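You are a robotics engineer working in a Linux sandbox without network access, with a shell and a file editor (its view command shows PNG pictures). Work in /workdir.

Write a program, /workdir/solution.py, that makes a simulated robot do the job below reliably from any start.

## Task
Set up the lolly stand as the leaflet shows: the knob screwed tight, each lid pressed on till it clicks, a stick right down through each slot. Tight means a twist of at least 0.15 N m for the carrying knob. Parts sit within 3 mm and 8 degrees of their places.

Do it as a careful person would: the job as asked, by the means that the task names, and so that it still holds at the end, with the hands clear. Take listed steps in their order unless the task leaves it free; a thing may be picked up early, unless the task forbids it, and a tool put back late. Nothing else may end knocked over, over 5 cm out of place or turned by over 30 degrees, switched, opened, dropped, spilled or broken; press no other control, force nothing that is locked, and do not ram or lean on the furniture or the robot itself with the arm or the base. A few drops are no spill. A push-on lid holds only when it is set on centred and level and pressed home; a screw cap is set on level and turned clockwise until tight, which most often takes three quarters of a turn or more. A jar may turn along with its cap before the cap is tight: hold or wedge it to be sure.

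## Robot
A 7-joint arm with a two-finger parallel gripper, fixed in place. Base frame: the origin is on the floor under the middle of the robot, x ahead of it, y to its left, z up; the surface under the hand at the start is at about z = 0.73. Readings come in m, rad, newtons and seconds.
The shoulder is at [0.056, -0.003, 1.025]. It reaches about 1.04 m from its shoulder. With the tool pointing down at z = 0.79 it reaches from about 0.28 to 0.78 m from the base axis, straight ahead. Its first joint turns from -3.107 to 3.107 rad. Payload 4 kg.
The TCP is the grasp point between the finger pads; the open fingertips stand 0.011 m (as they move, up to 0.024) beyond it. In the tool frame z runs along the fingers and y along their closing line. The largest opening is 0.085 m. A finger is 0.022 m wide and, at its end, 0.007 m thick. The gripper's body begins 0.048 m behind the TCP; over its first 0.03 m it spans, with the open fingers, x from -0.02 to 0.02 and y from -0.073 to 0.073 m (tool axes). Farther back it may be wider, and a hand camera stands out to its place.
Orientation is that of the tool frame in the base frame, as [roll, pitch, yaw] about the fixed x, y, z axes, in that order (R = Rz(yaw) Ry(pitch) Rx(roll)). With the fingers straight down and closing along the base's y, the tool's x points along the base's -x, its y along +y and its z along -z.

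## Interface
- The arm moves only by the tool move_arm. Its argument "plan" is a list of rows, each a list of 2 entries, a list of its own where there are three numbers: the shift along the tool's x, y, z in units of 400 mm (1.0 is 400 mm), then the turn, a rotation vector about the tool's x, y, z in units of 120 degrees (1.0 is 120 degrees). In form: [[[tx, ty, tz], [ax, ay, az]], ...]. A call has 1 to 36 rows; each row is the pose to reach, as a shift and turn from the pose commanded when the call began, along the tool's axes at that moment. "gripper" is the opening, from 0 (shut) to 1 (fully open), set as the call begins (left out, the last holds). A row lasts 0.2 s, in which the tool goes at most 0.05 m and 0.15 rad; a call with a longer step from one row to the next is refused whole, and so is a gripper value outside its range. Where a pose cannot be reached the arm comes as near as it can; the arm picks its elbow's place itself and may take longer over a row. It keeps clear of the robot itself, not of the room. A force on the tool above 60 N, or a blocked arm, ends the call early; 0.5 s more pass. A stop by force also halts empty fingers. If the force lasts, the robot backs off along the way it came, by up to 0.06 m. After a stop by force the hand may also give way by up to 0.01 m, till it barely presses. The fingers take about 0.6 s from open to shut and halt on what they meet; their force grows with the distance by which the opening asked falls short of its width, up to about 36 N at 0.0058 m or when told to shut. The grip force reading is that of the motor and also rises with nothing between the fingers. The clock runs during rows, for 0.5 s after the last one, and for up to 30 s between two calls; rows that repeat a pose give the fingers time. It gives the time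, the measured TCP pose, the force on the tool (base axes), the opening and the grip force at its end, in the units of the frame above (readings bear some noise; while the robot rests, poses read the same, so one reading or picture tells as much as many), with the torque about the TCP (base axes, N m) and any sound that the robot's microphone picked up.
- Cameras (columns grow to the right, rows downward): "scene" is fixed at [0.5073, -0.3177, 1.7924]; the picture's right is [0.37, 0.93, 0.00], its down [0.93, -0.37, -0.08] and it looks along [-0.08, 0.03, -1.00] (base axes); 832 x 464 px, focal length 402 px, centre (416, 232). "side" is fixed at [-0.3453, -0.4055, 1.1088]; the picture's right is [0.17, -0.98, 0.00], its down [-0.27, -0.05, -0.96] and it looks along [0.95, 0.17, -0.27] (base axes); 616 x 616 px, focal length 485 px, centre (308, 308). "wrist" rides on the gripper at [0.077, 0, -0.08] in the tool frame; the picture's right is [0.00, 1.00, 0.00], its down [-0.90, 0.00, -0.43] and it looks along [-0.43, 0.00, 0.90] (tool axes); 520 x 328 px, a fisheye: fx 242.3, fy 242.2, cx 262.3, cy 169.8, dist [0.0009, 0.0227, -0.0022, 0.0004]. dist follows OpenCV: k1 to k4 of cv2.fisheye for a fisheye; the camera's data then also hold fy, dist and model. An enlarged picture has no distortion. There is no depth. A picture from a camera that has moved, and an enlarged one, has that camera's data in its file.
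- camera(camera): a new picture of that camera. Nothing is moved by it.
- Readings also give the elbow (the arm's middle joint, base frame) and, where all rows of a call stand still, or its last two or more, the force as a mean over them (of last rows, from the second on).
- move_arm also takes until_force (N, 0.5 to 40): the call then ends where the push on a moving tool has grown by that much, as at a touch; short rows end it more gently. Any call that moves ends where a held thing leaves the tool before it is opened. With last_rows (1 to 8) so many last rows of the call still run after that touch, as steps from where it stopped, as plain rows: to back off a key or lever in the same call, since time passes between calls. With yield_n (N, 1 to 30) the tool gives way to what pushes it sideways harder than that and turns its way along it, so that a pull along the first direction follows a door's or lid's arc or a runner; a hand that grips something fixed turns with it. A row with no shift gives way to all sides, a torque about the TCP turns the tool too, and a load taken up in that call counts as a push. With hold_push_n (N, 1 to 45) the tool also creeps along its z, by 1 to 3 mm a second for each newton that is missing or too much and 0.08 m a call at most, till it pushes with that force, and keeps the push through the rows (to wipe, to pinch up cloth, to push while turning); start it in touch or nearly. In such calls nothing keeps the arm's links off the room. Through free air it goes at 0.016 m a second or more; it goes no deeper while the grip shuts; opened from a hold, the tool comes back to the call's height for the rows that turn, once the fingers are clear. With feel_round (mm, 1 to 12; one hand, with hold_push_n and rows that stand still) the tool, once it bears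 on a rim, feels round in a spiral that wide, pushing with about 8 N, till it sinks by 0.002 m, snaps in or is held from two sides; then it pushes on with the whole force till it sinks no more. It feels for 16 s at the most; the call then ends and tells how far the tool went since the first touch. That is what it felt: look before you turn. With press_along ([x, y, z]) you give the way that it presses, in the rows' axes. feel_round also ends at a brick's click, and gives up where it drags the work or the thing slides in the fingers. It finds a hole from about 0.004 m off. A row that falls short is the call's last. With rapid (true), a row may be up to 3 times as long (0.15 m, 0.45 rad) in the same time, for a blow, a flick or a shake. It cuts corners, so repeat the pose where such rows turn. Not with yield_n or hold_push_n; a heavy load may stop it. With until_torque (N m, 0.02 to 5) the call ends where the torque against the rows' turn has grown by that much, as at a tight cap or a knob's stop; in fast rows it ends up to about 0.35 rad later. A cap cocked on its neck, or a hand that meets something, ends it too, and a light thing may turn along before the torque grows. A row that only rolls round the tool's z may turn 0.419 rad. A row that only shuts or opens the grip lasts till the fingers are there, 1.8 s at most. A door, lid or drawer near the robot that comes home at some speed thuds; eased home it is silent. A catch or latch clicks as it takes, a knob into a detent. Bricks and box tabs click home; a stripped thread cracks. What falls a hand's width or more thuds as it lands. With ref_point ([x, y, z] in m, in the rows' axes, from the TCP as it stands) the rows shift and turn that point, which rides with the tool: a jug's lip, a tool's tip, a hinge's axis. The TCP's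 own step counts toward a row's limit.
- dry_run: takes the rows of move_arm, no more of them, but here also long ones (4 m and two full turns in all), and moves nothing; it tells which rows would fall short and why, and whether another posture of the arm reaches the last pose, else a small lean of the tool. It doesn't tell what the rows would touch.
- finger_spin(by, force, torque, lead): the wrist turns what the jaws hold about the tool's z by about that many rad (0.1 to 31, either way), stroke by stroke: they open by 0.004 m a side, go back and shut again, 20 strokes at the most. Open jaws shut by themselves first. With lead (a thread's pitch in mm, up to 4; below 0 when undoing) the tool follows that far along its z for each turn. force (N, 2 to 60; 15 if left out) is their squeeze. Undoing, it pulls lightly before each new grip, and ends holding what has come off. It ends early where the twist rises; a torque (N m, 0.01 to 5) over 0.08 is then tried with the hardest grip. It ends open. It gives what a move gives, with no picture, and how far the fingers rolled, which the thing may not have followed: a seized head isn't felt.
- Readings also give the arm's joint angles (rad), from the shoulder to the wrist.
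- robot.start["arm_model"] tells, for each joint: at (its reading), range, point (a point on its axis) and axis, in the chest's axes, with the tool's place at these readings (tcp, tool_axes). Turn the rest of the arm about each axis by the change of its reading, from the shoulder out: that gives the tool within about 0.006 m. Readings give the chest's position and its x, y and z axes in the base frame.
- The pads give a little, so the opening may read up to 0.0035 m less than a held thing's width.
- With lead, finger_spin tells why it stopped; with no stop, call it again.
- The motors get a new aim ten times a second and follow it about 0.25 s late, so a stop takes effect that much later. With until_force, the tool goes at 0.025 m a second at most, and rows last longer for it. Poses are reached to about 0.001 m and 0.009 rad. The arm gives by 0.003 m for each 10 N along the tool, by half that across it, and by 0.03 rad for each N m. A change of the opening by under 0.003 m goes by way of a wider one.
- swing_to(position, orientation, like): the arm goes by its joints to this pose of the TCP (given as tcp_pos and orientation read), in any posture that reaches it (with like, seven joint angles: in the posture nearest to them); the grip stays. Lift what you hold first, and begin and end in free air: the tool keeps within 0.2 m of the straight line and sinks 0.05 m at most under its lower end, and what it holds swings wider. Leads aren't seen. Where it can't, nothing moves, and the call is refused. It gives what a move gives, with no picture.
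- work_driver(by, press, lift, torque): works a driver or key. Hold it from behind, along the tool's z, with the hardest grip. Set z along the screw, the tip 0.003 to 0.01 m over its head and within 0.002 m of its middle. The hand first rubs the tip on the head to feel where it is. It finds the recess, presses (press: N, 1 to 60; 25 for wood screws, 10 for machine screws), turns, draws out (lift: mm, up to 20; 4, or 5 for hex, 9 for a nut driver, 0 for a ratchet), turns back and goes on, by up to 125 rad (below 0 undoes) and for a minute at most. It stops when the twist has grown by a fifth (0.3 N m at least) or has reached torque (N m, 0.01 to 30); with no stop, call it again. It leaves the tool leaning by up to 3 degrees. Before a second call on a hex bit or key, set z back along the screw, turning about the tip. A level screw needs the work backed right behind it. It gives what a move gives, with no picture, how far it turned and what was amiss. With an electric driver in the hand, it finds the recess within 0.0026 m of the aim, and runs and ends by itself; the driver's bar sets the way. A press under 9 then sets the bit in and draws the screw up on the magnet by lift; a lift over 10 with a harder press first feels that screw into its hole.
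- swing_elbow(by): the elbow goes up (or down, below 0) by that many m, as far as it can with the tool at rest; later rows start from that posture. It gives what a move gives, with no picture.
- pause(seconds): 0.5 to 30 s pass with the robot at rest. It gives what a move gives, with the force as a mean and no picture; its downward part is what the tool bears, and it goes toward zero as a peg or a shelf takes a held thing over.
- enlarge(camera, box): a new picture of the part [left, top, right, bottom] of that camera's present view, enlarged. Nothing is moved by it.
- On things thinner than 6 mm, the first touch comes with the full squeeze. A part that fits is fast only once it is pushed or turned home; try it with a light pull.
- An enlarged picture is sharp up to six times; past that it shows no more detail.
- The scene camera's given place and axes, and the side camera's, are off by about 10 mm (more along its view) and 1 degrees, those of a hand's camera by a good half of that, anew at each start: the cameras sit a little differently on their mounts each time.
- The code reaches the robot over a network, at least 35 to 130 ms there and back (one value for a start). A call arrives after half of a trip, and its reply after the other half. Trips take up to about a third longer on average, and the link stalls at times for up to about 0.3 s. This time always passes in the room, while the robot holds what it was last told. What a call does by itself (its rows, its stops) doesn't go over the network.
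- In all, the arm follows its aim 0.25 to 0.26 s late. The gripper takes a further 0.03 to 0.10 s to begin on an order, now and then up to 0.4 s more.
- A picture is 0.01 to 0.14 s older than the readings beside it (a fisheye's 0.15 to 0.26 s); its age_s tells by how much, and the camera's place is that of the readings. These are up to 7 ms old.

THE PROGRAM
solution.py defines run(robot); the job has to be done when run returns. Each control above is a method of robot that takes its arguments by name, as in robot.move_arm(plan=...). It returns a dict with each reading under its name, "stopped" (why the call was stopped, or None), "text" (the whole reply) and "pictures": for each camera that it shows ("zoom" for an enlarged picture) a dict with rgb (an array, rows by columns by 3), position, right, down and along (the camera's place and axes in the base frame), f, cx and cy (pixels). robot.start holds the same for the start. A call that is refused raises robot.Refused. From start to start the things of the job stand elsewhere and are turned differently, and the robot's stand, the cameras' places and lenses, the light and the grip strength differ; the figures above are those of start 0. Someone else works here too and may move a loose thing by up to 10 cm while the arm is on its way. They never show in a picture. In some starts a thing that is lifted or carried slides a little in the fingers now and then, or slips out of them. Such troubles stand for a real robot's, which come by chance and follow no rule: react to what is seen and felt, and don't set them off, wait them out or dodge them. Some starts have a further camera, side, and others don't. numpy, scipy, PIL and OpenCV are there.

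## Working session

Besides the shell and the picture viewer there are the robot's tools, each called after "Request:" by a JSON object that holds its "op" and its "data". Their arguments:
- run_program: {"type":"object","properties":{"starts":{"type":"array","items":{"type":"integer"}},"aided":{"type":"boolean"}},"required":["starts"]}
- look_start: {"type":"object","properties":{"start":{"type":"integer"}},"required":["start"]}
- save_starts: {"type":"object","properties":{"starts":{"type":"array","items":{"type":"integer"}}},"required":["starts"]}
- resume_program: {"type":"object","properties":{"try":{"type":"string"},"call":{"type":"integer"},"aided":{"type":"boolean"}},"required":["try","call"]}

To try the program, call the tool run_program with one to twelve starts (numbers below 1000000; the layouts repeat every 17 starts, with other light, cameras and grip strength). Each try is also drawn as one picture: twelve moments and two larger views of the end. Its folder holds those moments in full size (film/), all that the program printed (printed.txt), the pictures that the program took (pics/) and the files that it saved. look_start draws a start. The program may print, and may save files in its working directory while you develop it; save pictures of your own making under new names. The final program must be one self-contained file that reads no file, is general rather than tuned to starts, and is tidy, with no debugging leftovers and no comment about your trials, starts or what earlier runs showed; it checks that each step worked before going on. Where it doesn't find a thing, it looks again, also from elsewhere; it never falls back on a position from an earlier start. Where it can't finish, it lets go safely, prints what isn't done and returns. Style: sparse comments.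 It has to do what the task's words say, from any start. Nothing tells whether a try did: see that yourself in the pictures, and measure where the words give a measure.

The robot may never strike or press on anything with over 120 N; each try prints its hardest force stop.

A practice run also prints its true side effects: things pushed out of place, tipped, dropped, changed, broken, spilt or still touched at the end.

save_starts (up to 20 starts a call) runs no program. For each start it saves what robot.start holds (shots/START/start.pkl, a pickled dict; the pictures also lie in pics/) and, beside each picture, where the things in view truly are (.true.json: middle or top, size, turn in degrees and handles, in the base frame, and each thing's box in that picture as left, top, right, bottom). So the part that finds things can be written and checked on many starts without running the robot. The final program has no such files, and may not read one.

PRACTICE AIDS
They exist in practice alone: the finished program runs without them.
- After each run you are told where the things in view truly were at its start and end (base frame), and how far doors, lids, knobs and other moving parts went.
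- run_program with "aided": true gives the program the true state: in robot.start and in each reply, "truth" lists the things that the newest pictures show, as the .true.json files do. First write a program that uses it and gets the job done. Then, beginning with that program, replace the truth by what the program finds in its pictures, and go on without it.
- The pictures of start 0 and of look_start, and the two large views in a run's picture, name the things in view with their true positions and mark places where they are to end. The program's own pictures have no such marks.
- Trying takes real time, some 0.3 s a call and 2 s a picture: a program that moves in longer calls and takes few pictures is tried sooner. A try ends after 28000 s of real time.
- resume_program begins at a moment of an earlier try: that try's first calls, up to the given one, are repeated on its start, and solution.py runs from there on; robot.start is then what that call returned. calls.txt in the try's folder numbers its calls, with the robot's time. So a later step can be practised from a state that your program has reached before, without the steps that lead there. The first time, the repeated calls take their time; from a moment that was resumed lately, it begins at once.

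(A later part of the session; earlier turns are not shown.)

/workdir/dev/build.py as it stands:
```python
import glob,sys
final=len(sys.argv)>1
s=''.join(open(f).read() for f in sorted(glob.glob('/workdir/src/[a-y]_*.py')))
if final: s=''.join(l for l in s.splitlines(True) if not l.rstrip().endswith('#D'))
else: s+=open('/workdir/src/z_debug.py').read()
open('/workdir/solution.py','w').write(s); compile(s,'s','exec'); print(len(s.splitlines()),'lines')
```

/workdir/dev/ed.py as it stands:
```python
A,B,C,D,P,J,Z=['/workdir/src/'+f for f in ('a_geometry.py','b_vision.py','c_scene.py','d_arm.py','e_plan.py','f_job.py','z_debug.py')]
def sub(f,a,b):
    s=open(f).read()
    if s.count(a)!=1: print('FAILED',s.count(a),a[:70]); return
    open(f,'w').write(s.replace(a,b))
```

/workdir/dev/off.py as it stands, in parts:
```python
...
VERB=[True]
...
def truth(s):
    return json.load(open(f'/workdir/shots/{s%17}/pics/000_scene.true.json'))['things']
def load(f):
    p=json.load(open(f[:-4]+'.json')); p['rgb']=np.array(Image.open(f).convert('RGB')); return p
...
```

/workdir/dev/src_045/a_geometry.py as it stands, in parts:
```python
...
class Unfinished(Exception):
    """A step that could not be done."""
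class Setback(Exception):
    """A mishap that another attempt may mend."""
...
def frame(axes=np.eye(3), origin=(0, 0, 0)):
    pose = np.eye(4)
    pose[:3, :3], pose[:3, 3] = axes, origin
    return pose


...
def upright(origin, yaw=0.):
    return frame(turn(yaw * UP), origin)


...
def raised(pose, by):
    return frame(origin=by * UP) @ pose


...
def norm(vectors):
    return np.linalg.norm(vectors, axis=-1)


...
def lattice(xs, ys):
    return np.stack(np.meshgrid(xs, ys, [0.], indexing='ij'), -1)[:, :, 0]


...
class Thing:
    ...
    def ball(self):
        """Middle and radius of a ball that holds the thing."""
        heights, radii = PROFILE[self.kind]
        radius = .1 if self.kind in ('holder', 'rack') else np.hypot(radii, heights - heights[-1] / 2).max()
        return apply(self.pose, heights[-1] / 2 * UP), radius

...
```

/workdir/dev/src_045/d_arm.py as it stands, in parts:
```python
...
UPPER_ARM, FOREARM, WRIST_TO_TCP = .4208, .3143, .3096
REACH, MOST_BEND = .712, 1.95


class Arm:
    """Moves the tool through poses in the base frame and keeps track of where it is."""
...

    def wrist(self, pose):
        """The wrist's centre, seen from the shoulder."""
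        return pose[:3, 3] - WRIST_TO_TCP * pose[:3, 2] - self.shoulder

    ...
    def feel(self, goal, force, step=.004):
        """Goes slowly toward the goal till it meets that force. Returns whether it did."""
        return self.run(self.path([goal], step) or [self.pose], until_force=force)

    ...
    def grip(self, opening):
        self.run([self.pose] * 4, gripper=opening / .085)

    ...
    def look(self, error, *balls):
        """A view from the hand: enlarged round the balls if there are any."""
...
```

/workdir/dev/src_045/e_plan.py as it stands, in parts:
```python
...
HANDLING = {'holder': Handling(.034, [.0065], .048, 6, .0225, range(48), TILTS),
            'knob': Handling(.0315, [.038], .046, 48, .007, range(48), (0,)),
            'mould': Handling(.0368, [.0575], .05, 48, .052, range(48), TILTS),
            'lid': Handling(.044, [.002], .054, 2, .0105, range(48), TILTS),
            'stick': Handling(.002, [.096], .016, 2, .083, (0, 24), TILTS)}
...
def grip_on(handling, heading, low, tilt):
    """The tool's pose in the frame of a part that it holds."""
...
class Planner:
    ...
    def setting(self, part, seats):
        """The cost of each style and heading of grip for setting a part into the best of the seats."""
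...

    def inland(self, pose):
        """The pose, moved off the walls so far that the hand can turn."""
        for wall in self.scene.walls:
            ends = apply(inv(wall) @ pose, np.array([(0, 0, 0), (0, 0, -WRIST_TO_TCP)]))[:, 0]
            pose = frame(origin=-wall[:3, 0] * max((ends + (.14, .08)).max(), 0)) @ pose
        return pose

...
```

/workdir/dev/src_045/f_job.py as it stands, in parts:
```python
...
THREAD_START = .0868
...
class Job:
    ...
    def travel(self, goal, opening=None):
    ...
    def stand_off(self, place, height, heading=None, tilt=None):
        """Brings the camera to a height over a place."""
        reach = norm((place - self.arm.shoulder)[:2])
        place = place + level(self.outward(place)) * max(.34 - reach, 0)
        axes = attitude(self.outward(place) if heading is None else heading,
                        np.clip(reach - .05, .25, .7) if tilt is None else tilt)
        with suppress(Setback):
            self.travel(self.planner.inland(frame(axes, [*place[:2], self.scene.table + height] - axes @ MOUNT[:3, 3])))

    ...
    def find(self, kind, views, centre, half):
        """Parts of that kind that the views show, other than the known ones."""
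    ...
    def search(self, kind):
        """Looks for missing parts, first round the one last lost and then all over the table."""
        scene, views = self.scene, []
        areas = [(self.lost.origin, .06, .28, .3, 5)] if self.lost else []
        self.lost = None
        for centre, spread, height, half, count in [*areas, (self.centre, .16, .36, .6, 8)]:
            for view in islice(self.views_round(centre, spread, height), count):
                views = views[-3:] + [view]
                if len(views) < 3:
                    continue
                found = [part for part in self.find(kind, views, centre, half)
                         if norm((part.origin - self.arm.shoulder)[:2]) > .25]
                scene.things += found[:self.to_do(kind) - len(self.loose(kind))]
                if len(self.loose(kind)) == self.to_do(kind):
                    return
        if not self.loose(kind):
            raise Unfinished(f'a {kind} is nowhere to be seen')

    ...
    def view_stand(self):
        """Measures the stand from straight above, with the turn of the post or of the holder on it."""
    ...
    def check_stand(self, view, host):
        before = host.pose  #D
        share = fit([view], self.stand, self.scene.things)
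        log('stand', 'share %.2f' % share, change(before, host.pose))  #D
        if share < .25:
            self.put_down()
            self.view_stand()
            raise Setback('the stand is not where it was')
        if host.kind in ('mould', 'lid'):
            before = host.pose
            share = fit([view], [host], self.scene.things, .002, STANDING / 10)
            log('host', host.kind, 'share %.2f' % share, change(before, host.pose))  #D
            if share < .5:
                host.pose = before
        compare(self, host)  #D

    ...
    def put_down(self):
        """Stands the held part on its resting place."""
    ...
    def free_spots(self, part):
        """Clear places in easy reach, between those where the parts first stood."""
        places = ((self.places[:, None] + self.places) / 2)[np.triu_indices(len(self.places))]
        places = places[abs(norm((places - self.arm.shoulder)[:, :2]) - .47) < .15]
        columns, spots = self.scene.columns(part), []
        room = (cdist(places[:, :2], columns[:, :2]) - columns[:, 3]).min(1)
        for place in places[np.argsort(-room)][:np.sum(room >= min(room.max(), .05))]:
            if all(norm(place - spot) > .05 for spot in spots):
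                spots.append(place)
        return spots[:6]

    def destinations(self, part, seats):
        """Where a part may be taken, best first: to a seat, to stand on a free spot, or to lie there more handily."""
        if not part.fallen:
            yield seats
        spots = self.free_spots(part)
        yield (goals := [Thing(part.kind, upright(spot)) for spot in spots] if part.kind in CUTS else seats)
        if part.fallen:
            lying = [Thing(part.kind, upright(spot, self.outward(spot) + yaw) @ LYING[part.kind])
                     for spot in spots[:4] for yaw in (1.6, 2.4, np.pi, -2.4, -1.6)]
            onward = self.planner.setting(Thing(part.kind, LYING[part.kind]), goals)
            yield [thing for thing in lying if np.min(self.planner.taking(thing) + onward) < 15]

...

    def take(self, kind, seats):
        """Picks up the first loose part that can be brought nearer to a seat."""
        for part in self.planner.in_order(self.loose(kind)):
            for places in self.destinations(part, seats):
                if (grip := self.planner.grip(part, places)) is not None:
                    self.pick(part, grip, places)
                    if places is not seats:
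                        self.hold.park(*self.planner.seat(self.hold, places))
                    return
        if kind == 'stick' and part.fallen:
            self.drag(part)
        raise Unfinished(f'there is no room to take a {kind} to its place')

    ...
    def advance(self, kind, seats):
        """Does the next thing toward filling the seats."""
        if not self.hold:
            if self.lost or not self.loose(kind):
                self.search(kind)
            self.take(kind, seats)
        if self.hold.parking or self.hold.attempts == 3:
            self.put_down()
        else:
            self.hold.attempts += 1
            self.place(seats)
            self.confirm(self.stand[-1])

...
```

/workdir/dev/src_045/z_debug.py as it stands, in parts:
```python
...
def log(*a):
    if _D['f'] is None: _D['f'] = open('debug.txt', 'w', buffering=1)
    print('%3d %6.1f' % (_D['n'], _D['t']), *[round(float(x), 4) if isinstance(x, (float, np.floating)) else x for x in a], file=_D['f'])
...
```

Request:
{"op": "run_program", "data": {"starts": [98,99,100,101,102,103,104,105,106,107,108,109], "aided": false}}

```text
start 98: the program ran to its end; ended at 523 s after 353 calls; force stops 0; side effects: none; picture: runs/045_start98/film.png
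truly, at the start (base frame, m): lolly stand base middle [0.589, 0.289, 0.777], turned -9.0 degrees; ring holder middle [0.725, 0.55, 0.741], turned -60.0 degrees; lolly mould middle [0.618, 0.033, 0.767], turned -98.0 degrees; lolly stick middle [0.725, 0.161, 0.795], turned 0.0 degrees; lolly mould middle [0.542, 0.058, 0.767], turned -35.0 degrees; lolly stick middle [0.725, 0.129, 0.795], turned 0.0 degrees; lolly mould middle [0.497, 0.156, 0.767], turned -99.0 degrees; lolly stick middle [0.725, 0.095, 0.795], turned 0.0 degrees; lolly mould middle [0.822, 0.027, 0.767], turned 175.0 degrees; lolly stick middle [0.725, 0.065, 0.795], turned 0.0 degrees; lolly mould middle [0.431, 0.304, 0.767], turned 90.0 degrees; lolly stick middle [0.725, 0.031, 0.795], turned 0.0 degrees; lolly mould middle [0.662, -0.057, 0.767], turned 174.0 degrees; lolly stick middle [0.725, 0.001, 0.795], turned 0.0 degrees; carrying knob middle [0.451, 0.364, 0.759], turned -130.0 degrees; mould lid middle [0.408, 0.623, 0.741], turned -88.0 degrees
truly, at the end (base frame, m): lolly stand base middle [0.682, 0.319, 0.777], turned -7.0 degrees; ring holder middle [0.682, 0.319, 0.798], turned -67.0 degrees; lolly mould middle [0.618, 0.033, 0.767], turned -98.0 degrees; lolly stick middle [0.725, 0.161, 0.795], turned 0.0 degrees; lolly mould middle [0.542, 0.058, 0.767], turned -35.0 degrees; lolly stick middle [0.725, 0.129, 0.795], turned 0.0 degrees; lolly mould middle [0.497, 0.156, 0.767], turned -99.0 degrees; lolly stick middle [0.725, 0.095, 0.795], turned 0.0 degrees; lolly mould middle [0.822, 0.027, 0.767], turned 175.0 degrees; lolly stick middle [0.725, 0.065, 0.795], turned 0.0 degrees; lolly mould middle [0.431, 0.304, 0.767], turned 90.0 degrees; lolly stick middle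 [0.725, 0.031, 0.795], turned 0.0 degrees; lolly mould middle [0.662, -0.057, 0.767], turned 174.0 degrees; lolly stick middle [0.725, 0.001, 0.795], turned 0.0 degrees; carrying knob middle [0.541, 0.268, 0.759], turned -141.0 degrees; mould lid middle [0.408, 0.623, 0.741], turned -88.0 degrees
Stopped: the knob cannot be brought to its place.
Not fitted: 1 x knob, 6 x mould, 6 x lid, 6 x stick.

start 99: the program ran to its end; ended at 896 s after 400 calls; force stops 0; side effects: none; picture: runs/045_start99/film.png
truly, at the start (base frame, m): lolly stand base middle [0.656, 0.107, 0.777], turned 49.0 degrees; ring holder middle [0.725, 0.35, 0.741], turned -60.0 degrees; lolly mould middle [0.514, -0.136, 0.767], turned -109.0 degrees; lolly stick middle [0.748, -0.038, 0.795], turned 1.0 degrees; lolly mould middle [0.491, 0.033, 0.767], turned -121.0 degrees; lolly stick middle [0.748, -0.07, 0.795], turned 1.0 degrees; lolly mould middle [0.355, -0.096, 0.767], turned -37.0 degrees; lolly stick middle [0.749, -0.104, 0.795], turned 1.0 degrees; lolly mould middle [0.639, -0.246, 0.767], turned 53.0 degrees; lolly stick middle [0.749, -0.134, 0.795], turned 1.0 degrees; lolly mould middle [0.383, 0.042, 0.767], turned -163.0 degrees; lolly stick middle [0.75, -0.168, 0.795], turned 1.0 degrees; lolly mould middle [0.665, -0.062, 0.767], turned 143.0 degrees; lolly stick middle [0.75, -0.198, 0.795], turned 1.0 degrees; carrying knob middle [0.454, 0.113, 0.759], turned 9.0 degrees; mould lid middle [0.299, 0.336, 0.741], turned 38.0 degrees
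truly, at the end (base frame, m): lolly stand base middle [0.656, 0.109, 0.777], turned 48.0 degrees; ring holder middle [0.656, 0.11, 0.798], turned -72.0 degrees; lolly mould middle [0.637, 0.169, 0.776], turned 3.0 degrees; lolly stick middle [0.677, 0.05, 0.799], turned -12.0 degrees; lolly mould middle [0.717, 0.097, 0.776], turned -146.0 degrees; lolly stick middle [0.615, 0.064, 0.799], turned -13.0 degrees; lolly mould middle [0.698, 0.156, 0.776], turned -9.0 degrees; lolly stick middle [0.638, 0.169, 0.799], turned -13.0 degrees; lolly mould middle [0.615, 0.065, 0.776], turned 84.0 degrees; lolly stick middle [0.717, 0.097, 0.799], turned -12.0 degrees; lolly mould middle [0.676, 0.051, 0.776], turned 168.0 degrees; lolly stick middle [0.698, 0.155, 0.799], turned -15.0 degrees; lolly mould middle [0.596, 0.123, 0.776], turned 137.0 degrees; lolly stick middle [0.597, 0.122, 0.799], turned -13.0 degrees; carrying knob middle [0.656, 0.109, 0.838], turned 21.0 degrees; mould lid middle [0.615, 0.065, 0.814], turned -13.0 degrees
The lolly stand is set up.

start 100: the program ran to its end; ended at 893 s after 391 calls; force stops 0; side effects: none; picture: runs/045_start100/film.png
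truly, at the start (base frame, m): lolly stand base middle [0.615, 0.115, 0.777], turned -90.0 degrees; ring holder middle [0.725, 0.35, 0.741], turned -60.0 degrees; lolly mould middle [0.613, -0.006, 0.767], turned 91.0 degrees; lolly stick middle [0.74, -0.016, 0.795], turned -9.0 degrees; lolly mould middle [0.591, -0.208, 0.767], turned 23.0 degrees; lolly stick middle [0.736, -0.047, 0.795], turned -9.0 degrees; lolly mould middle [0.379, 0.016, 0.767], turned 102.0 degrees; lolly stick middle [0.731, -0.081, 0.795], turned -9.0 degrees; lolly mould middle [0.464, 0.107, 0.767], turned 131.0 degrees; lolly stick middle [0.726, -0.11, 0.795], turned -9.0 degrees; lolly mould middle [0.582, -0.098, 0.767], turned 22.0 degrees; lolly stick middle [0.721, -0.144, 0.795], turned -9.0 degrees; lolly mould middle [0.397, -0.131, 0.767], turned 152.0 degrees; lolly stick middle [0.717, -0.174, 0.795], turned -9.0 degrees; carrying knob middle [0.479, 0.199, 0.759], turned -82.0 degrees; mould lid middle [0.498, 0.401, 0.741], turned -77.0 degrees
truly, at the end (base frame, m): lolly stand base middle [0.614, 0.118, 0.777], turned -93.0 degrees; ring holder middle [0.614, 0.119, 0.798], turned -94.0 degrees; lolly mould middle [0.558, 0.091, 0.776], turned 163.0 degrees; lolly stick middle [0.669, 0.145, 0.799], turned 26.0 degrees; lolly mould middle [0.665, 0.086, 0.776], turned 26.0 degrees; lolly stick middle [0.617, 0.18, 0.799], turned 26.0 degrees; lolly mould middle [0.669, 0.146, 0.776], turned 137.0 degrees; lolly stick middle [0.561, 0.153, 0.799], turned 26.0 degrees; lolly mould middle [0.617, 0.181, 0.776], turned -158.0 degrees; lolly stick middle [0.558, 0.091, 0.799], turned 27.0 degrees; lolly mould middle [0.61, 0.055, 0.776], turned 116.0 degrees;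 lolly stick middle [0.611, 0.055, 0.799], turned 26.0 degrees; lolly mould middle [0.561, 0.154, 0.776], turned 124.0 degrees; lolly stick middle [0.665, 0.086, 0.799], turned 26.0 degrees; carrying knob middle [0.614, 0.118, 0.838], turned -107.0 degrees; mould lid middle [0.61, 0.055, 0.814], turned 26.0 degrees
The lolly stand is set up.

start 101: the program ran to its end; ended at 895 s after 391 calls; force stops 0; side effects: none; picture: runs/045_start101/film.png
truly, at the start (base frame, m): lolly stand base middle [0.666, 0.122, 0.777], turned 2.0 degrees; ring holder middle [0.735, 0.352, 0.741], turned -59.0 degrees; lolly mould middle [0.441, 0.069, 0.767], turned -77.0 degrees; lolly stick middle [0.695, -0.067, 0.795], turned 9.0 degrees; lolly mould middle [0.523, -0.088, 0.767], turned -170.0 degrees; lolly stick middle [0.7, -0.099, 0.795], turned 9.0 degrees; lolly mould middle [0.535, 0.112, 0.767], turned 180.0 degrees; lolly stick middle [0.705, -0.133, 0.795], turned 9.0 degrees; lolly mould middle [0.471, -0.185, 0.767], turned 76.0 degrees; lolly stick middle [0.709, -0.162, 0.795], turned 9.0 degrees; lolly mould middle [0.438, -0.105, 0.767], turned -3.0 degrees; lolly stick middle [0.714, -0.196, 0.795], turned 9.0 degrees; lolly mould middle [0.392, -0.229, 0.767], turned 86.0 degrees; lolly stick middle [0.719, -0.226, 0.795], turned 9.0 degrees; carrying knob middle [0.515, 0.187, 0.759], turned -125.0 degrees; mould lid middle [0.338, 0.277, 0.741], turned 20.0 degrees
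truly, at the end (base frame, m): lolly stand base middle [0.665, 0.122, 0.777], turned 1.0 degrees; ring holder middle [0.665, 0.122, 0.798], turned -58.0 degrees; lolly mould middle [0.693, 0.176, 0.776], turned -66.0 degrees; lolly stick middle [0.601, 0.119, 0.799], turned 4.0 degrees; lolly mould middle [0.726, 0.124, 0.776], turned -159.0 degrees; lolly stick middle [0.725, 0.124, 0.799], turned 3.0 degrees; lolly mould middle [0.602, 0.12, 0.776], turned 175.0 degrees; lolly stick middle [0.631, 0.174, 0.799], turned 3.0 degrees; lolly mould middle [0.631, 0.174, 0.776], turned 41.0 degrees; lolly stick middle [0.693, 0.176, 0.799], turned 3.0 degrees; lolly mould middle [0.698, 0.068, 0.776], turned 1.0 degrees; lolly stick middle [0.634, 0.067, 0.799], turned 2.0 degrees; lolly mould middle [0.635, 0.067, 0.776], turned -174.0 degrees; lolly stick middle [0.698, 0.068, 0.799], turned 3.0 degrees; carrying knob middle [0.665, 0.122, 0.838], turned 171.0 degrees; mould lid middle [0.635, 0.067, 0.814], turned -178.0 degrees
The lolly stand is set up.

start 102: the program ran to its end; ended at 923 s after 422 calls; force stops 0; side effects: none; picture: runs/045_start102/film.png
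truly, at the start (base frame, m): lolly stand base middle [0.598, -0.36, 0.777], turned -137.0 degrees; ring holder middle [0.831, -0.265, 0.741], turned -105.0 degrees; lolly mould middle [0.415, -0.345, 0.767], turned -107.0 degrees; lolly stick middle [0.521, -0.53, 0.795], turned -35.0 degrees; lolly mould middle [0.223, -0.395, 0.767], turned 147.0 degrees; lolly stick middle [0.502, -0.557, 0.795], turned -35.0 degrees; lolly mould middle [0.273, -0.314, 0.767], turned -64.0 degrees; lolly stick middle [0.483, -0.585, 0.795], turned -35.0 degrees; lolly mould middle [0.459, -0.445, 0.767], turned 38.0 degrees; lolly stick middle [0.466, -0.609, 0.795], turned -35.0 degrees; lolly mould middle [0.307, -0.416, 0.767], turned 17.0 degrees; lolly stick middle [0.446, -0.637, 0.795], turned -35.0 degrees; lolly mould middle [0.339, -0.562, 0.767], turned -49.0 degrees; lolly stick middle [0.429, -0.662, 0.795], turned -35.0 degrees; carrying knob middle [0.524, -0.162, 0.759], turned -2.0 degrees; mould lid middle [0.655, -0.131, 0.741], turned 100.0 degrees
truly, at the end (base frame, m): lolly stand base middle [0.598, -0.359, 0.777], turned -137.0 degrees; ring holder middle [0.597, -0.358, 0.798], turned -138.0 degrees; lolly mould middle [0.657, -0.376, 0.776], turned -78.0 degrees; lolly stick middle [0.641, -0.316, 0.799], turned -17.0 degrees; lolly mould middle [0.642, -0.316, 0.776], turned -138.0 degrees; lolly stick middle [0.552, -0.399, 0.799], turned -17.0 degrees; lolly mould middle [0.584, -0.299, 0.776], turned -88.0 degrees; lolly stick middle [0.537, -0.339, 0.799], turned -19.0 degrees; lolly mould middle [0.552, -0.399, 0.776], turned -9.0 degrees; lolly stick middle [0.612, -0.42, 0.799], turned -19.0 degrees; lolly mould middle [0.611, -0.419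, 0.776], turned 27.0 degrees; lolly stick middle [0.656, -0.376, 0.799], turned -17.0 degrees; lolly mould middle [0.538, -0.339, 0.776], turned -45.0 degrees; lolly stick middle [0.584, -0.299, 0.799], turned -17.0 degrees; carrying knob middle [0.598, -0.359, 0.838], turned -26.0 degrees; mould lid middle [0.584, -0.299, 0.814], turned 163.0 degrees
The lolly stand is set up.

start 103: the program ran to its end; ended at 953 s after 433 calls; force stops 0; side effects: none; picture: runs/045_start103/film.png
truly, at the start (base frame, m): lolly stand base middle [0.615, 0.023, 0.777], turned -90.0 degrees; ring holder middle [0.725, 0.25, 0.741], turned -60.0 degrees; lolly mould middle [0.451, -0.222, 0.767], turned -119.0 degrees; lolly stick middle [0.727, -0.104, 0.795], turned -5.0 degrees; lolly mould middle [0.736, -0.025, 0.767], turned 9.0 degrees; lolly stick middle [0.724, -0.136, 0.795], turned -5.0 degrees; lolly mould middle [0.689, -0.349, 0.767], turned -178.0 degrees; lolly stick middle [0.721, -0.17, 0.795], turned -5.0 degrees; lolly mould middle [0.502, -0.144, 0.767], turned -165.0 degrees; lolly stick middle [0.718, -0.2, 0.795], turned -5.0 degrees; lolly mould middle [0.587, -0.196, 0.767], turned 72.0 degrees; lolly stick middle [0.715, -0.234, 0.795], turned -5.0 degrees; lolly mould middle [0.803, -0.304, 0.767], turned -67.0 degrees; lolly stick middle [0.712, -0.263, 0.795], turned -5.0 degrees; carrying knob middle [0.381, -0.053, 0.759], turned -146.0 degrees; mould lid middle [0.474, 0.273, 0.741], turned 92.0 degrees
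truly, at the end (base frame, m): lolly stand base middle [0.615, 0.023, 0.777], turned -90.0 degrees; ring holder middle [0.614, 0.023, 0.798], turned -90.0 degrees; lolly mould middle [0.667, 0.055, 0.776], turned -57.0 degrees; lolly stick middle [0.562, -0.008, 0.799], turned 30.0 degrees; lolly mould middle [0.562, -0.008, 0.776], turned -13.0 degrees; lolly stick middle [0.615, -0.038, 0.799], turned 30.0 degrees; lolly mould middle [0.669, -0.006, 0.776], turned -118.0 degrees; lolly stick middle [0.614, 0.085, 0.799], turned 31.0 degrees; lolly mould middle [0.614, 0.086, 0.776], turned -59.0 degrees; lolly stick middle [0.669, -0.006, 0.799], turned 30.0 degrees; lolly mould middle [0.561, 0.055, 0.776], turned 60.0 degrees; lolly stick middle [0.667, 0.055, 0.799], turned 30.0 degrees; lolly mould middle [0.615, -0.038, 0.776], turned -14.0 degrees; lolly stick middle [0.562, 0.055, 0.799], turned 27.0 degrees; carrying knob middle [0.615, 0.023, 0.838], turned -150.0 degrees; mould lid middle [0.669, -0.006, 0.814], turned 30.0 degrees
The lolly stand is set up.

start 104: the program ran to its end; ended at 922 s after 404 calls; force stops 0; side effects: none; picture: runs/045_start104/film.png
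truly, at the start (base frame, m): lolly stand base middle [0.637, -0.01, 0.777], turned 176.0 degrees; ring holder middle [0.732, 0.239, 0.741], turned -54.0 degrees; lolly mould middle [0.548, -0.149, 0.767], turned 12.0 degrees; lolly stick middle [0.742, -0.148, 0.795], turned -5.0 degrees; lolly mould middle [0.422, -0.09, 0.767], turned 128.0 degrees; lolly stick middle [0.739, -0.18, 0.795], turned -5.0 degrees; lolly mould middle [0.642, -0.172, 0.767], turned -29.0 degrees; lolly stick middle [0.735, -0.214, 0.795], turned -5.0 degrees; lolly mould middle [0.429, -0.349, 0.767], turned -96.0 degrees; lolly stick middle [0.733, -0.244, 0.795], turned -5.0 degrees; lolly mould middle [0.54, -0.216, 0.767], turned -94.0 degrees; lolly stick middle [0.729, -0.278, 0.795], turned -5.0 degrees; lolly mould middle [0.441, -0.274, 0.767], turned 169.0 degrees; lolly stick middle [0.726, -0.307, 0.795], turned -5.0 degrees; carrying knob middle [0.441, 0.054, 0.759], turned -140.0 degrees; mould lid middle [0.498, 0.294, 0.741], turned 3.0 degrees
truly, at the end (base frame, m): lolly stand base middle [0.636, -0.012, 0.777], turned 176.0 degrees; ring holder middle [0.636, -0.012, 0.798], turned -65.0 degrees; lolly mould middle [0.662, -0.069, 0.776], turned 9.0 degrees; lolly stick middle [0.6, -0.064, 0.799], turned -6.0 degrees; lolly mould middle [0.575, -0.008, 0.776], turned 145.0 degrees; lolly stick middle [0.662, -0.07, 0.799], turned -5.0 degrees; lolly mould middle [0.698, -0.018, 0.776], turned -14.0 degrees; lolly stick middle [0.672, 0.037, 0.799], turned -5.0 degrees; lolly mould middle [0.61, 0.043, 0.776], turned -115.0 degrees; lolly stick middle [0.609, 0.043, 0.799], turned -4.0 degrees; lolly mould middle [0.6, -0.064, 0.776], turned -17.0 degrees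; lolly stick middle [0.575, -0.009, 0.799], turned -4.0 degrees; lolly mould middle [0.672, 0.038, 0.776], turned -91.0 degrees; lolly stick middle [0.699, -0.019, 0.799], turned -5.0 degrees; carrying knob middle [0.636, -0.012, 0.838], turned -167.0 degrees; mould lid middle [0.61, 0.043, 0.814], turned -4.0 degrees
The lolly stand is set up.

start 105: the program ran to its end; ended at 840 s after 384 calls; force stops 0; side effects: none; picture: runs/045_start105/film.png
truly, at the start (base frame, m): lolly stand base middle [0.671, 0.107, 0.777], turned -87.0 degrees; ring holder middle [0.735, 0.347, 0.741], turned -60.0 degrees; lolly mould middle [0.486, 0.136, 0.767], turned -85.0 degrees; lolly stick middle [0.725, -0.061, 0.795], turned -1.0 degrees; lolly mould middle [0.839, -0.227, 0.767], turned -14.0 degrees; lolly stick middle [0.724, -0.093, 0.795], turned -1.0 degrees; lolly mould middle [0.398, -0.125, 0.767], turned 34.0 degrees; lolly stick middle [0.724, -0.127, 0.795], turned -1.0 degrees; lolly mould middle [0.529, -0.056, 0.767], turned 119.0 degrees; lolly stick middle [0.723, -0.157, 0.795], turned -1.0 degrees; lolly mould middle [0.54, 0.025, 0.767], turned -154.0 degrees; lolly stick middle [0.723, -0.191, 0.795], turned -1.0 degrees; lolly mould middle [0.584, -0.153, 0.767], turned -94.0 degrees; lolly stick middle [0.723, -0.221, 0.795], turned -1.0 degrees; carrying knob middle [0.418, 0.095, 0.759], turned -21.0 degrees; mould lid middle [0.487, 0.442, 0.741], turned -176.0 degrees
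truly, at the end (base frame, m): lolly stand base middle [0.67, 0.107, 0.777], turned -87.0 degrees; ring holder middle [0.67, 0.107, 0.798], turned -87.0 degrees; lolly mould middle [0.674, 0.044, 0.776], turned -141.0 degrees; lolly stick middle [0.617, 0.071, 0.799], turned 33.0 degrees; lolly mould middle [0.614, 0.134, 0.776], turned 29.0 degrees; lolly stick middle [0.674, 0.044, 0.799], turned 34.0 degrees; lolly mould middle [0.617, 0.072, 0.776], turned 93.0 degrees; lolly stick middle [0.665, 0.167, 0.799], turned 33.0 degrees; lolly mould middle [0.725, 0.079, 0.776], turned 137.0 degrees; lolly stick middle [0.724, 0.078, 0.799], turned 34.0 degrees; lolly mould middle [0.665, 0.168, 0.776], turned -117.0 degrees; lolly stick middle [0.721, 0.14, 0.799], turned 34.0 degrees; lolly mould middle [0.721, 0.141, 0.776], turned -41.0 degrees; lolly stick middle [0.613, 0.134, 0.799], turned 34.0 degrees; carrying knob middle [0.67, 0.107, 0.838], turned -39.0 degrees; mould lid middle [0.614, 0.134, 0.814], turned -143.0 degrees
The lolly stand is set up.

start 106: the program ran to its end; ended at 900 s after 392 calls; force stops 0; side effects: none; picture: runs/045_start106/film.png
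truly, at the start (base frame, m): lolly stand base middle [0.639, 0.005, 0.777], turned -109.0 degrees; ring holder middle [0.725, 0.258, 0.741], turned -60.0 degrees; lolly mould middle [0.587, -0.176, 0.767], turned 35.0 degrees; lolly stick middle [0.725, -0.139, 0.795], turned 0.0 degrees; lolly mould middle [0.422, -0.062, 0.767], turned -58.0 degrees; lolly stick middle [0.725, -0.171, 0.795], turned 0.0 degrees; lolly mould middle [0.451, -0.198, 0.767], turned 101.0 degrees; lolly stick middle [0.725, -0.205, 0.795], turned 0.0 degrees; lolly mould middle [0.525, -0.286, 0.767], turned -149.0 degrees; lolly stick middle [0.725, -0.235, 0.795], turned 0.0 degrees; lolly mould middle [0.875, -0.272, 0.767], turned 43.0 degrees; lolly stick middle [0.725, -0.269, 0.795], turned 0.0 degrees; lolly mould middle [0.608, -0.313, 0.767], turned 14.0 degrees; lolly stick middle [0.725, -0.299, 0.795], turned 0.0 degrees; carrying knob middle [0.472, 0.073, 0.759], turned -114.0 degrees; mould lid middle [0.443, 0.314, 0.741], turned 113.0 degrees
truly, at the end (base frame, m): lolly stand base middle [0.639, 0.005, 0.777], turned -109.0 degrees; ring holder middle [0.64, 0.006, 0.798], turned -108.0 degrees; lolly mould middle [0.599, 0.052, 0.776], turned 8.0 degrees; lolly stick middle [0.579, -0.009, 0.799], turned 13.0 degrees; lolly mould middle [0.682, -0.04, 0.776], turned -52.0 degrees; lolly stick middle [0.622, -0.054, 0.799], turned 13.0 degrees; lolly mould middle [0.701, 0.017, 0.776], turned 150.0 degrees; lolly stick middle [0.683, -0.04, 0.799], turned 12.0 degrees; lolly mould middle [0.66, 0.063, 0.776], turned -48.0 degrees; lolly stick middle [0.659, 0.062, 0.799], turned 12.0 degrees; lolly mould middle [0.622, -0.053, 0.776], turned 75.0 degrees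; lolly stick middle [0.598, 0.051, 0.799], turned 12.0 degrees; lolly mould middle [0.579, -0.008, 0.776], turned 42.0 degrees; lolly stick middle [0.701, 0.017, 0.799], turned 11.0 degrees; carrying knob middle [0.639, 0.005, 0.838], turned -139.0 degrees; mould lid middle [0.579, -0.008, 0.814], turned -167.0 degrees
The lolly stand is set up.

start 107: the program ran to its end; ended at 859 s after 385 calls; force stops 0; side effects: none; picture: runs/045_start107/film.png
truly, at the start (base frame, m): lolly stand base middle [0.635, 0.009, 0.777], turned -9.0 degrees; ring holder middle [0.727, 0.246, 0.741], turned -57.0 degrees; lolly mould middle [0.582, -0.136, 0.767], turned -55.0 degrees; lolly stick middle [0.713, -0.169, 0.795], turned 1.0 degrees; lolly mould middle [0.407, -0.216, 0.767], turned 11.0 degrees; lolly stick middle [0.713, -0.201, 0.795], turned 1.0 degrees; lolly mould middle [0.521, -0.226, 0.767], turned -104.0 degrees; lolly stick middle [0.714, -0.235, 0.795], turned 1.0 degrees; lolly mould middle [0.469, 0.026, 0.767], turned 171.0 degrees; lolly stick middle [0.715, -0.265, 0.795], turned 1.0 degrees; lolly mould middle [0.844, -0.305, 0.767], turned 105.0 degrees; lolly stick middle [0.715, -0.299, 0.795], turned 1.0 degrees; lolly mould middle [0.388, -0.075, 0.767], turned -165.0 degrees; lolly stick middle [0.716, -0.329, 0.795], turned 1.0 degrees; carrying knob middle [0.401, 0.033, 0.759], turned -171.0 degrees; mould lid middle [0.321, 0.234, 0.741], turned -159.0 degrees
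truly, at the end (base frame, m): lolly stand base middle [0.635, 0.009, 0.777], turned -10.0 degrees; ring holder middle [0.635, 0.01, 0.798], turned -70.0 degrees; lolly mould middle [0.594, -0.038, 0.776], turned 11.0 degrees; lolly stick middle [0.573, 0.02, 0.799], turned -9.0 degrees; lolly mould middle [0.674, 0.057, 0.776], turned 94.0 degrees; lolly stick middle [0.612, 0.067, 0.799], turned -9.0 degrees; lolly mould middle [0.656, -0.048, 0.776], turned -143.0 degrees; lolly stick middle [0.694, -0.001, 0.799], turned -8.0 degrees; lolly mould middle [0.695, -0.001, 0.776], turned 170.0 degrees; lolly stick middle [0.673, 0.057, 0.799], turned -9.0 degrees; lolly mould middle [0.612, 0.067, 0.776], turned 97.0 degrees; lolly stick middle [0.594, -0.038, 0.799], turned -10.0 degrees; lolly mould middle [0.573, 0.02, 0.776], turned -146.0 degrees; lolly stick middle [0.655, -0.048, 0.799], turned -9.0 degrees; carrying knob middle [0.635, 0.009, 0.838], turned 165.0 degrees; mould lid middle [0.594, -0.038, 0.814], turned 171.0 degrees
The lolly stand is set up.

start 108: the program ran to its end; ended at 878 s after 392 calls; force stops 0; side effects: none; picture: runs/045_start108/film.png
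truly, at the start (base frame, m): lolly stand base middle [0.628, 0.327, 0.777], turned -3.0 degrees; ring holder middle [0.731, 0.553, 0.741], turned -60.0 degrees; lolly mould middle [0.364, 0.24, 0.767], turned 130.0 degrees; lolly stick middle [0.751, 0.18, 0.795], turned -9.0 degrees; lolly mould middle [0.628, -0.026, 0.767], turned 92.0 degrees; lolly stick middle [0.747, 0.148, 0.795], turned -9.0 degrees; lolly mould middle [0.55, 0.114, 0.767], turned -121.0 degrees; lolly stick middle [0.742, 0.114, 0.795], turned -9.0 degrees; lolly mould middle [0.442, 0.294, 0.767], turned 36.0 degrees; lolly stick middle [0.737, 0.085, 0.795], turned -9.0 degrees; lolly mould middle [0.805, -0.075, 0.767], turned 87.0 degrees; lolly stick middle [0.732, 0.051, 0.795], turned -9.0 degrees; lolly mould middle [0.648, 0.144, 0.767], turned -57.0 degrees; lolly stick middle [0.728, 0.021, 0.795], turned -9.0 degrees; carrying knob middle [0.372, 0.347, 0.759], turned -175.0 degrees; mould lid middle [0.345, 0.57, 0.741], turned -22.0 degrees
truly, at the end (base frame, m): lolly stand base middle [0.626, 0.326, 0.777], turned -7.0 degrees; ring holder middle [0.626, 0.326, 0.798], turned -126.0 degrees; lolly mould middle [0.65, 0.269, 0.776], turned 84.0 degrees; lolly stick middle [0.563, 0.333, 0.799], turned 55.0 degrees; lolly mould middle [0.6, 0.383, 0.776], turned 161.0 degrees; lolly stick middle [0.686, 0.318, 0.799], turned 53.0 degrees; lolly mould middle [0.661, 0.376, 0.776], turned -82.0 degrees; lolly stick middle [0.661, 0.376, 0.799], turned 53.0 degrees; lolly mould middle [0.686, 0.319, 0.776], turned 22.0 degrees; lolly stick middle [0.6, 0.383, 0.799], turned 54.0 degrees; lolly mould middle [0.563, 0.333, 0.776], turned 126.0 degrees; lolly stick middle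 [0.65, 0.268, 0.799], turned 54.0 degrees; lolly mould middle [0.589, 0.275, 0.776], turned -18.0 degrees; lolly stick middle [0.588, 0.275, 0.799], turned 54.0 degrees; carrying knob middle [0.626, 0.326, 0.838], turned -173.0 degrees; mould lid middle [0.661, 0.376, 0.814], turned 53.0 degrees
The lolly stand is set up.

start 109: the program ran to its end; ended at 867 s after 394 calls; force stops 0; side effects: none; picture: runs/045_start109/film.png
truly, at the start (base frame, m): lolly stand base middle [0.682, 0.216, 0.777], turned -96.0 degrees; ring holder middle [0.73, 0.448, 0.741], turned -59.0 degrees; lolly mould middle [0.556, 0.093, 0.767], turned 172.0 degrees; lolly stick middle [0.725, 0.061, 0.795], turned 0.0 degrees; lolly mould middle [0.651, 0.03, 0.767], turned 115.0 degrees; lolly stick middle [0.725, 0.029, 0.795], turned 0.0 degrees; lolly mould middle [0.453, 0.129, 0.767], turned 177.0 degrees; lolly stick middle [0.725, -0.005, 0.795], turned 0.0 degrees; lolly mould middle [0.421, 0.259, 0.767], turned 118.0 degrees; lolly stick middle [0.725, -0.035, 0.795], turned 0.0 degrees; lolly mould middle [0.548, -0.09, 0.767], turned -75.0 degrees; lolly stick middle [0.725, -0.069, 0.795], turned 0.0 degrees; lolly mould middle [0.632, -0.081, 0.767], turned -119.0 degrees; lolly stick middle [0.725, -0.099, 0.795], turned 0.0 degrees; carrying knob middle [0.497, 0.25, 0.759], turned -175.0 degrees; mould lid middle [0.379, 0.509, 0.741], turned -31.0 degrees
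truly, at the end (base frame, m): lolly stand base middle [0.682, 0.216, 0.777], turned -97.0 degrees; ring holder middle [0.682, 0.216, 0.798], turned -98.0 degrees; lolly mould middle [0.74, 0.239, 0.776], turned -174.0 degrees; lolly stick middle [0.691, 0.276, 0.799], turned 22.0 degrees; lolly mould middle [0.625, 0.192, 0.776], turned 138.0 degrees; lolly stick middle [0.625, 0.192, 0.799], turned 22.0 degrees; lolly mould middle [0.674, 0.153, 0.776], turned 112.0 degrees; lolly stick middle [0.634, 0.254, 0.799], turned 22.0 degrees; lolly mould middle [0.691, 0.277, 0.776], turned 133.0 degrees; lolly stick middle [0.674, 0.153, 0.799], turned 23.0 degrees; lolly mould middle [0.732, 0.179, 0.776], turned -75.0 degrees; lolly stick middle [0.731, 0.179, 0.799], turned 23.0 degrees; lolly mould middle [0.634, 0.255, 0.776], turned -150.0 degrees; lolly stick middle [0.74, 0.239, 0.799], turned 23.0 degrees; carrying knob middle [0.682, 0.216, 0.838], turned 170.0 degrees; mould lid middle [0.691, 0.277, 0.814], turned 22.0 degrees
The lolly stand is set up.
```

View /workdir/runs/045_start98/film.png

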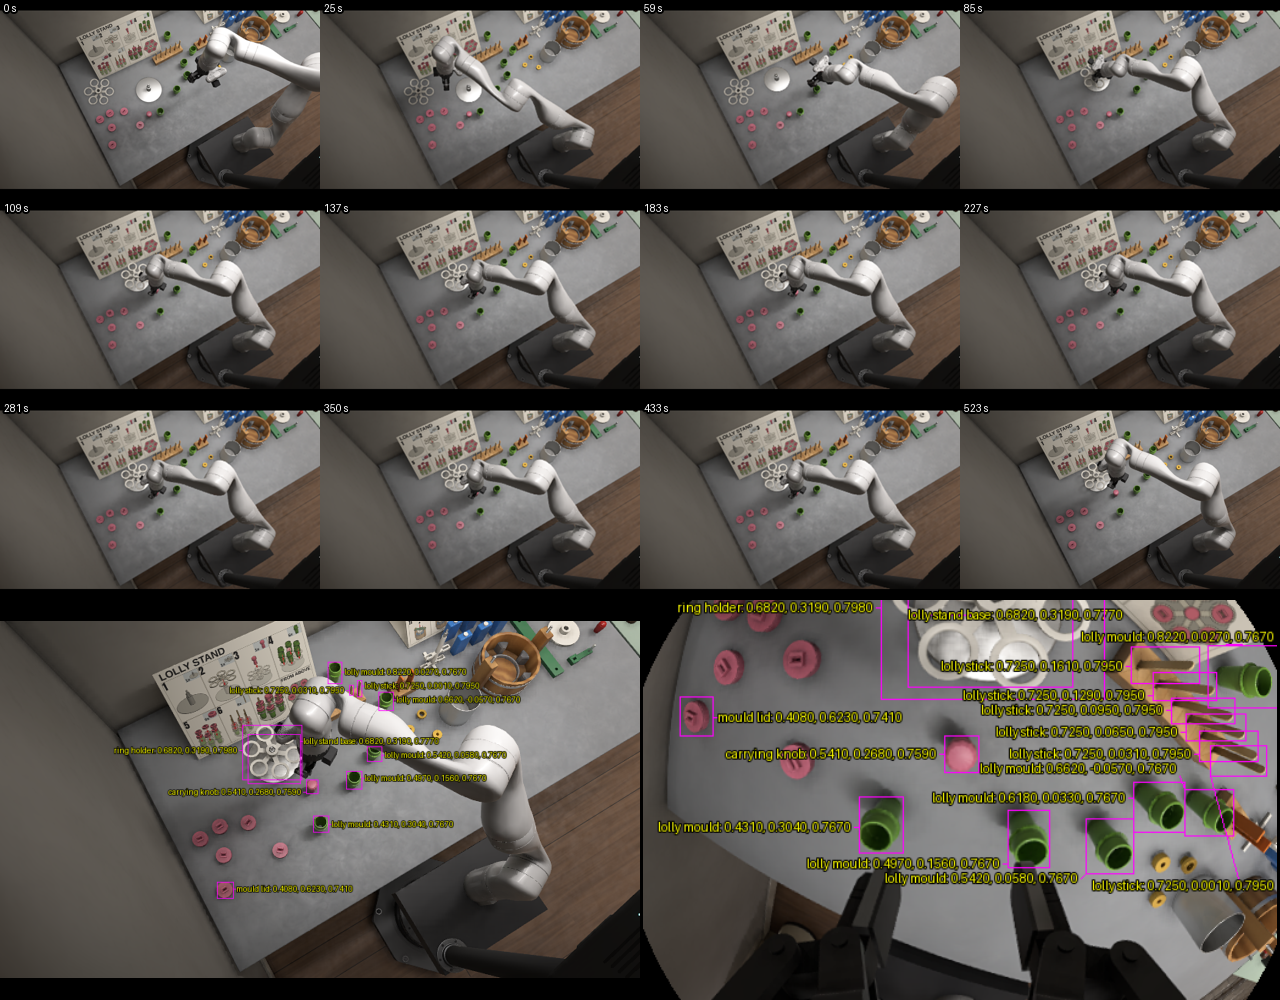

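```bash
cd /workdir && python - <<'E'
exec(open('dev/off.py').read()); VERB[0]=False
st=pickle.load(open('shots/13/start.pkl','rb'))
class R: start=st
arm=Arm(R); print('shoulder',arm.shoulder)
for s in range(17):
    st=pickle.load(open(f'shots/{s}/start.pkl','rb')); R.start=st; arm=Arm(R)
    b=[t for t in truth(s) if 'base' in t['name']][0]['centre']
    d=norm((np.array(b)-arm.shoulder)[:2]); print(s, b, arm.shoulder, 'reach %.3f'%d)
knob=HANDLING['knob']
for r in (.66,.67,.68,.69,.70,.71,.72,.74,.76):
    p=upright([arm.shoulder[0]+r,arm.shoulder[1],.73+THREAD_START])@grip_on(knob,0,.038,0)
    print(r,p[2,3],[round(float(norm(arm.wrist(raised(p,h)))),4) for h in (-.008,0,.04,.047)])
print(st['arm_model'])
E
```

```text
shoulder [0.0602 0.0002 1.0248]
0 [0.598, -0.36, 0.777] [ 0.06   -0.0001  1.0249] reach 0.647
1 [0.615, 0.023, 0.777] [0.06   0.0001 1.0247] reach 0.555
2 [0.637, -0.01, 0.777] [0.06   0.     1.0248] reach 0.577
3 [0.671, 0.107, 0.777] [ 0.0599 -0.0002  1.0246] reach 0.620
4 [0.639, 0.005, 0.777] [0.06   0.0002 1.0248] reach 0.579
5 [0.635, 0.009, 0.777] [0.06   0.0003 1.0247] reach 0.575
6 [0.628, 0.327, 0.777] [0.0599 0.     1.0247] reach 0.655
7 [0.682, 0.216, 0.777] [0.0598 0.     1.0248] reach 0.659
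8 [0.558, 0.154, 0.777] [0.0601 0.0001 1.0249] reach 0.521
9 [0.613, 0.173, 0.777] [0.06   0.0001 1.0249] reach 0.579
10 [0.667, 0.025, 0.777] [ 0.06   -0.0001  1.0247] reach 0.608
11 [0.607, 0.034, 0.777] [0.0599 0.0002 1.0249] reach 0.548
12 [0.589, -0.411, 0.777] [0.06   0.     1.0249] reach 0.670
13 [0.589, 0.289, 0.777] [0.0602 0.0002 1.0248] reach 0.603
14 [0.656, 0.107, 0.777] [0.06   0.0001 1.025 ] reach 0.606
15 [0.615, 0.115, 0.777] [0.06   0.0001 1.0249] reach 0.567
16 [0.666, 0.122, 0.777] [0.0599 0.0003 1.0248] reach 0.618
0.66 0.8776196521806063 [0.6778, 0.6797, 0.6903, 0.6924]
0.67 0.8776196521806063 [0.6876, 0.6894, 0.6999, 0.702]
0.68 0.8776196521806063 [0.6973, 0.6991, 0.7095, 0.7115]
0.69 0.8776196521806063 [0.7071, 0.7089, 0.7191, 0.7211]
0.7 0.8776196521806063 [0.7168, 0.7186, 0.7287, 0.7307]
0.71 0.8776196521806063 [0.7266, 0.7283, 0.7383, 0.7402]
0.72 0.8776196521806063 [0.7364, 0.7381, 0.7479, 0.7498]
0.74 0.8776196521806063 [0.7559, 0.7576, 0.7672, 0.7691]
0.76 0.8776196521806063 [0.7755, 0.7772, 0.7865, 0.7883]
{'at': [0.08203, 0.22288, -0.24522, 1.40778, 0.05079, 1.51791, 2.81696], 'range': [[-3.05433, 3.05433], [-2.19911, 2.19911], [-3.05433, 3.05433], [0.03491, 2.53073], [-3.05433, 3.05433], [-2.04204, 2.04204], [-3.05433, 3.05433]], 'point': [[0.06, 0.0, -0.1284], [0.0604, -0.0054, 0.0], [0.1073, -0.0079, 0.2052], [0.1517, 0.002, 0.4107], [0.3469, 0.0743, 0.3999], [0.4471, 0.1082, 0.3942], [0.4468, 0.1088, 0.2268]], 'axis': [[0.0, 0.0, 1.0], [-0.082, 0.9966, 0.0], [-0.2203, -0.0181, -0.9753], [-0.3155, 0.9474, 0.0537], [-0.9465, -0.3183, 0.0534], [-0.3186, 0.9479, 0.003], [0.0014, -0.0027, 1.0]], 'slides': [False, False, False, False, False, False, False], 'tcp': [0.4466, 0.1092, 0.0847], 'tool_axes': [[-1.0, 0.0005, 0.0015], [0.0005, 1.0, 0.0027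], [-0.0014, 0.0027, -1.0]]}
```

```bash
cd /workdir && cat > /tmp/e.py <<'E'
exec(open('dev/ed.py').read())
sub(D, '''REACH, MOST_BEND = .712, 1.95
''', '''REACH, MOST_BEND = .712, 1.95
# How far out the hand can stand upright over the post.
UPRIGHT_REACH = .675
''')
sub(D, '''    def wrist(self, pose):
''', '''    def reach(self, places):
        return norm((places - self.shoulder)[..., :2])

    def wrist(self, pose):
''')
sub(J, "reach = norm((place - self.arm.shoulder)[:2])", "reach = self.arm.reach(place)")
sub(J, '''                found = [part for part in self.find(kind, views, centre, half)
                         if norm((part.origin - self.arm.shoulder)[:2]) > .25]
''', '''                found = [part for part in self.find(kind, views, centre, half) if self.arm.reach(part.origin) > .25]
''')
sub(J, "abs(norm((places - self.arm.shoulder)[:, :2]) - .47)", "abs(self.arm.reach(places) - .47)")
sub(P, '''    def inland(self, pose):
''', '''    def haul(self, stand):
        """The shortest shift of the stand to a clear place in easy reach."""
        steps, columns = np.arange(-.15, .15, .005), self.scene.columns(*stand)
        places = stand[0].origin + lattice(steps, steps).reshape(-1, 3)
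        places = places[self.arm.reach(places) < UPRIGHT_REACH - .015]
        room = (cdist(places[:, :2], columns[:, :2]) - columns[:, 3]).min(1)
        shifts = places - stand[0].origin
        return frame(origin=shifts[(norm(shifts) + 10 * np.maximum(.1 - room, 0)).argmin()])

    def inland(self, pose):
''')
sub(J, '''        if not part.fallen:
            yield seats
        spots''', '''        if not part.fallen:
            yield seats
            if np.isinf(self.planner.setting(part, seats)).all():
                return
        spots''')
sub(J, '''    def take(self, kind, seats):
''', '''    def draw_near(self):
        """Slides the stand nearer by the holder's hub, so that the knob can be screwed on from straight above."""
        arm, holder, opening = self.arm, self.stand[1], HANDLING['holder'].opening
        if (grip := self.planner.grip(holder, [holder])) is None:
            raise Unfinished('the stand is out of reach')
        self.travel(raised(holder.pose @ grip, .03), opening)
        self.check_stand(self.look(holder.ball()), holder)
        if arm.feel(holder.pose @ grip, 5, .008):
            raise Setback('the fingers met something on their way to the stand')
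        arm.grip(0)
        start = arm.pose
        log('haul', self.planner.haul(self.stand)[:3, 3], arm.width)  #D
        with suppress(Setback):
            arm.feel(self.planner.haul(self.stand) @ start, 10)
        arm.grip(opening)
        for thing in self.stand:
            thing.pose = frame(origin=(arm.pose - start)[:3, 3] * (1, 1, 0)) @ thing.pose
        self.view_stand()

    def take(self, kind, seats):
''')
sub(J, '''        if share < .25:
            self.put_down()
''', '''        if share < .25:
            if self.hold:
                self.put_down()
''')
sub(J, '''        if not self.hold:
            if self.lost or''', '''        if not self.hold:
            if kind == 'knob' and self.arm.reach(self.stand[0].origin) > UPRIGHT_REACH:
                self.draw_near()
                return
            if self.lost or''')
E
python /tmp/e.py; python dev/build.py final && python dev/lint.py; python dev/build.py
```

```text
1794 lines
undefined set()
1901 lines
```

Request:
{"op": "run_program", "data": {"starts": [98], "aided": true}}

```text
start 98: the program ran to its end; ended at 912 s after 411 calls; force stops 0; side effects: none; picture: runs/046_start98/film.png
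truly, at the start (base frame, m): lolly stand base middle [0.589, 0.289, 0.777], turned -9.0 degrees; ring holder middle [0.725, 0.55, 0.741], turned -60.0 degrees; lolly mould middle [0.618, 0.033, 0.767], turned -98.0 degrees; lolly stick middle [0.725, 0.161, 0.795], turned 0.0 degrees; lolly mould middle [0.542, 0.058, 0.767], turned -35.0 degrees; lolly stick middle [0.725, 0.129, 0.795], turned 0.0 degrees; lolly mould middle [0.497, 0.156, 0.767], turned -99.0 degrees; lolly stick middle [0.725, 0.095, 0.795], turned 0.0 degrees; lolly mould middle [0.822, 0.027, 0.767], turned 175.0 degrees; lolly stick middle [0.725, 0.065, 0.795], turned 0.0 degrees; lolly mould middle [0.431, 0.304, 0.767], turned 90.0 degrees; lolly stick middle [0.725, 0.031, 0.795], turned 0.0 degrees; lolly mould middle [0.662, -0.057, 0.767], turned 174.0 degrees; lolly stick middle [0.725, 0.001, 0.795], turned 0.0 degrees; carrying knob middle [0.451, 0.364, 0.759], turned -130.0 degrees; mould lid middle [0.408, 0.623, 0.741], turned -88.0 degrees
truly, at the end (base frame, m): lolly stand base middle [0.59, 0.288, 0.777], turned -9.0 degrees; ring holder middle [0.59, 0.287, 0.798], turned -128.0 degrees; lolly mould middle [0.566, 0.345, 0.776], turned -32.0 degrees; lolly stick middle [0.627, 0.335, 0.799], turned 50.0 degrees; lolly mould middle [0.628, 0.335, 0.776], turned 5.0 degrees; lolly stick middle [0.65, 0.278, 0.799], turned 51.0 degrees; lolly mould middle [0.529, 0.296, 0.776], turned -143.0 degrees; lolly stick middle [0.566, 0.344, 0.799], turned 52.0 degrees; lolly mould middle [0.551, 0.238, 0.776], turned -162.0 degrees; lolly stick middle [0.611, 0.229, 0.799], turned 51.0 degrees; lolly mould middle [0.612, 0.229, 0.776], turned -16.0 degrees; lolly stick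 middle [0.55, 0.237, 0.799], turned 51.0 degrees; lolly mould middle [0.65, 0.278, 0.776], turned 159.0 degrees; lolly stick middle [0.529, 0.296, 0.799], turned 52.0 degrees; carrying knob middle [0.59, 0.288, 0.838], turned -160.0 degrees; mould lid middle [0.566, 0.345, 0.814], turned -128.0 degrees
The lolly stand is set up.
```

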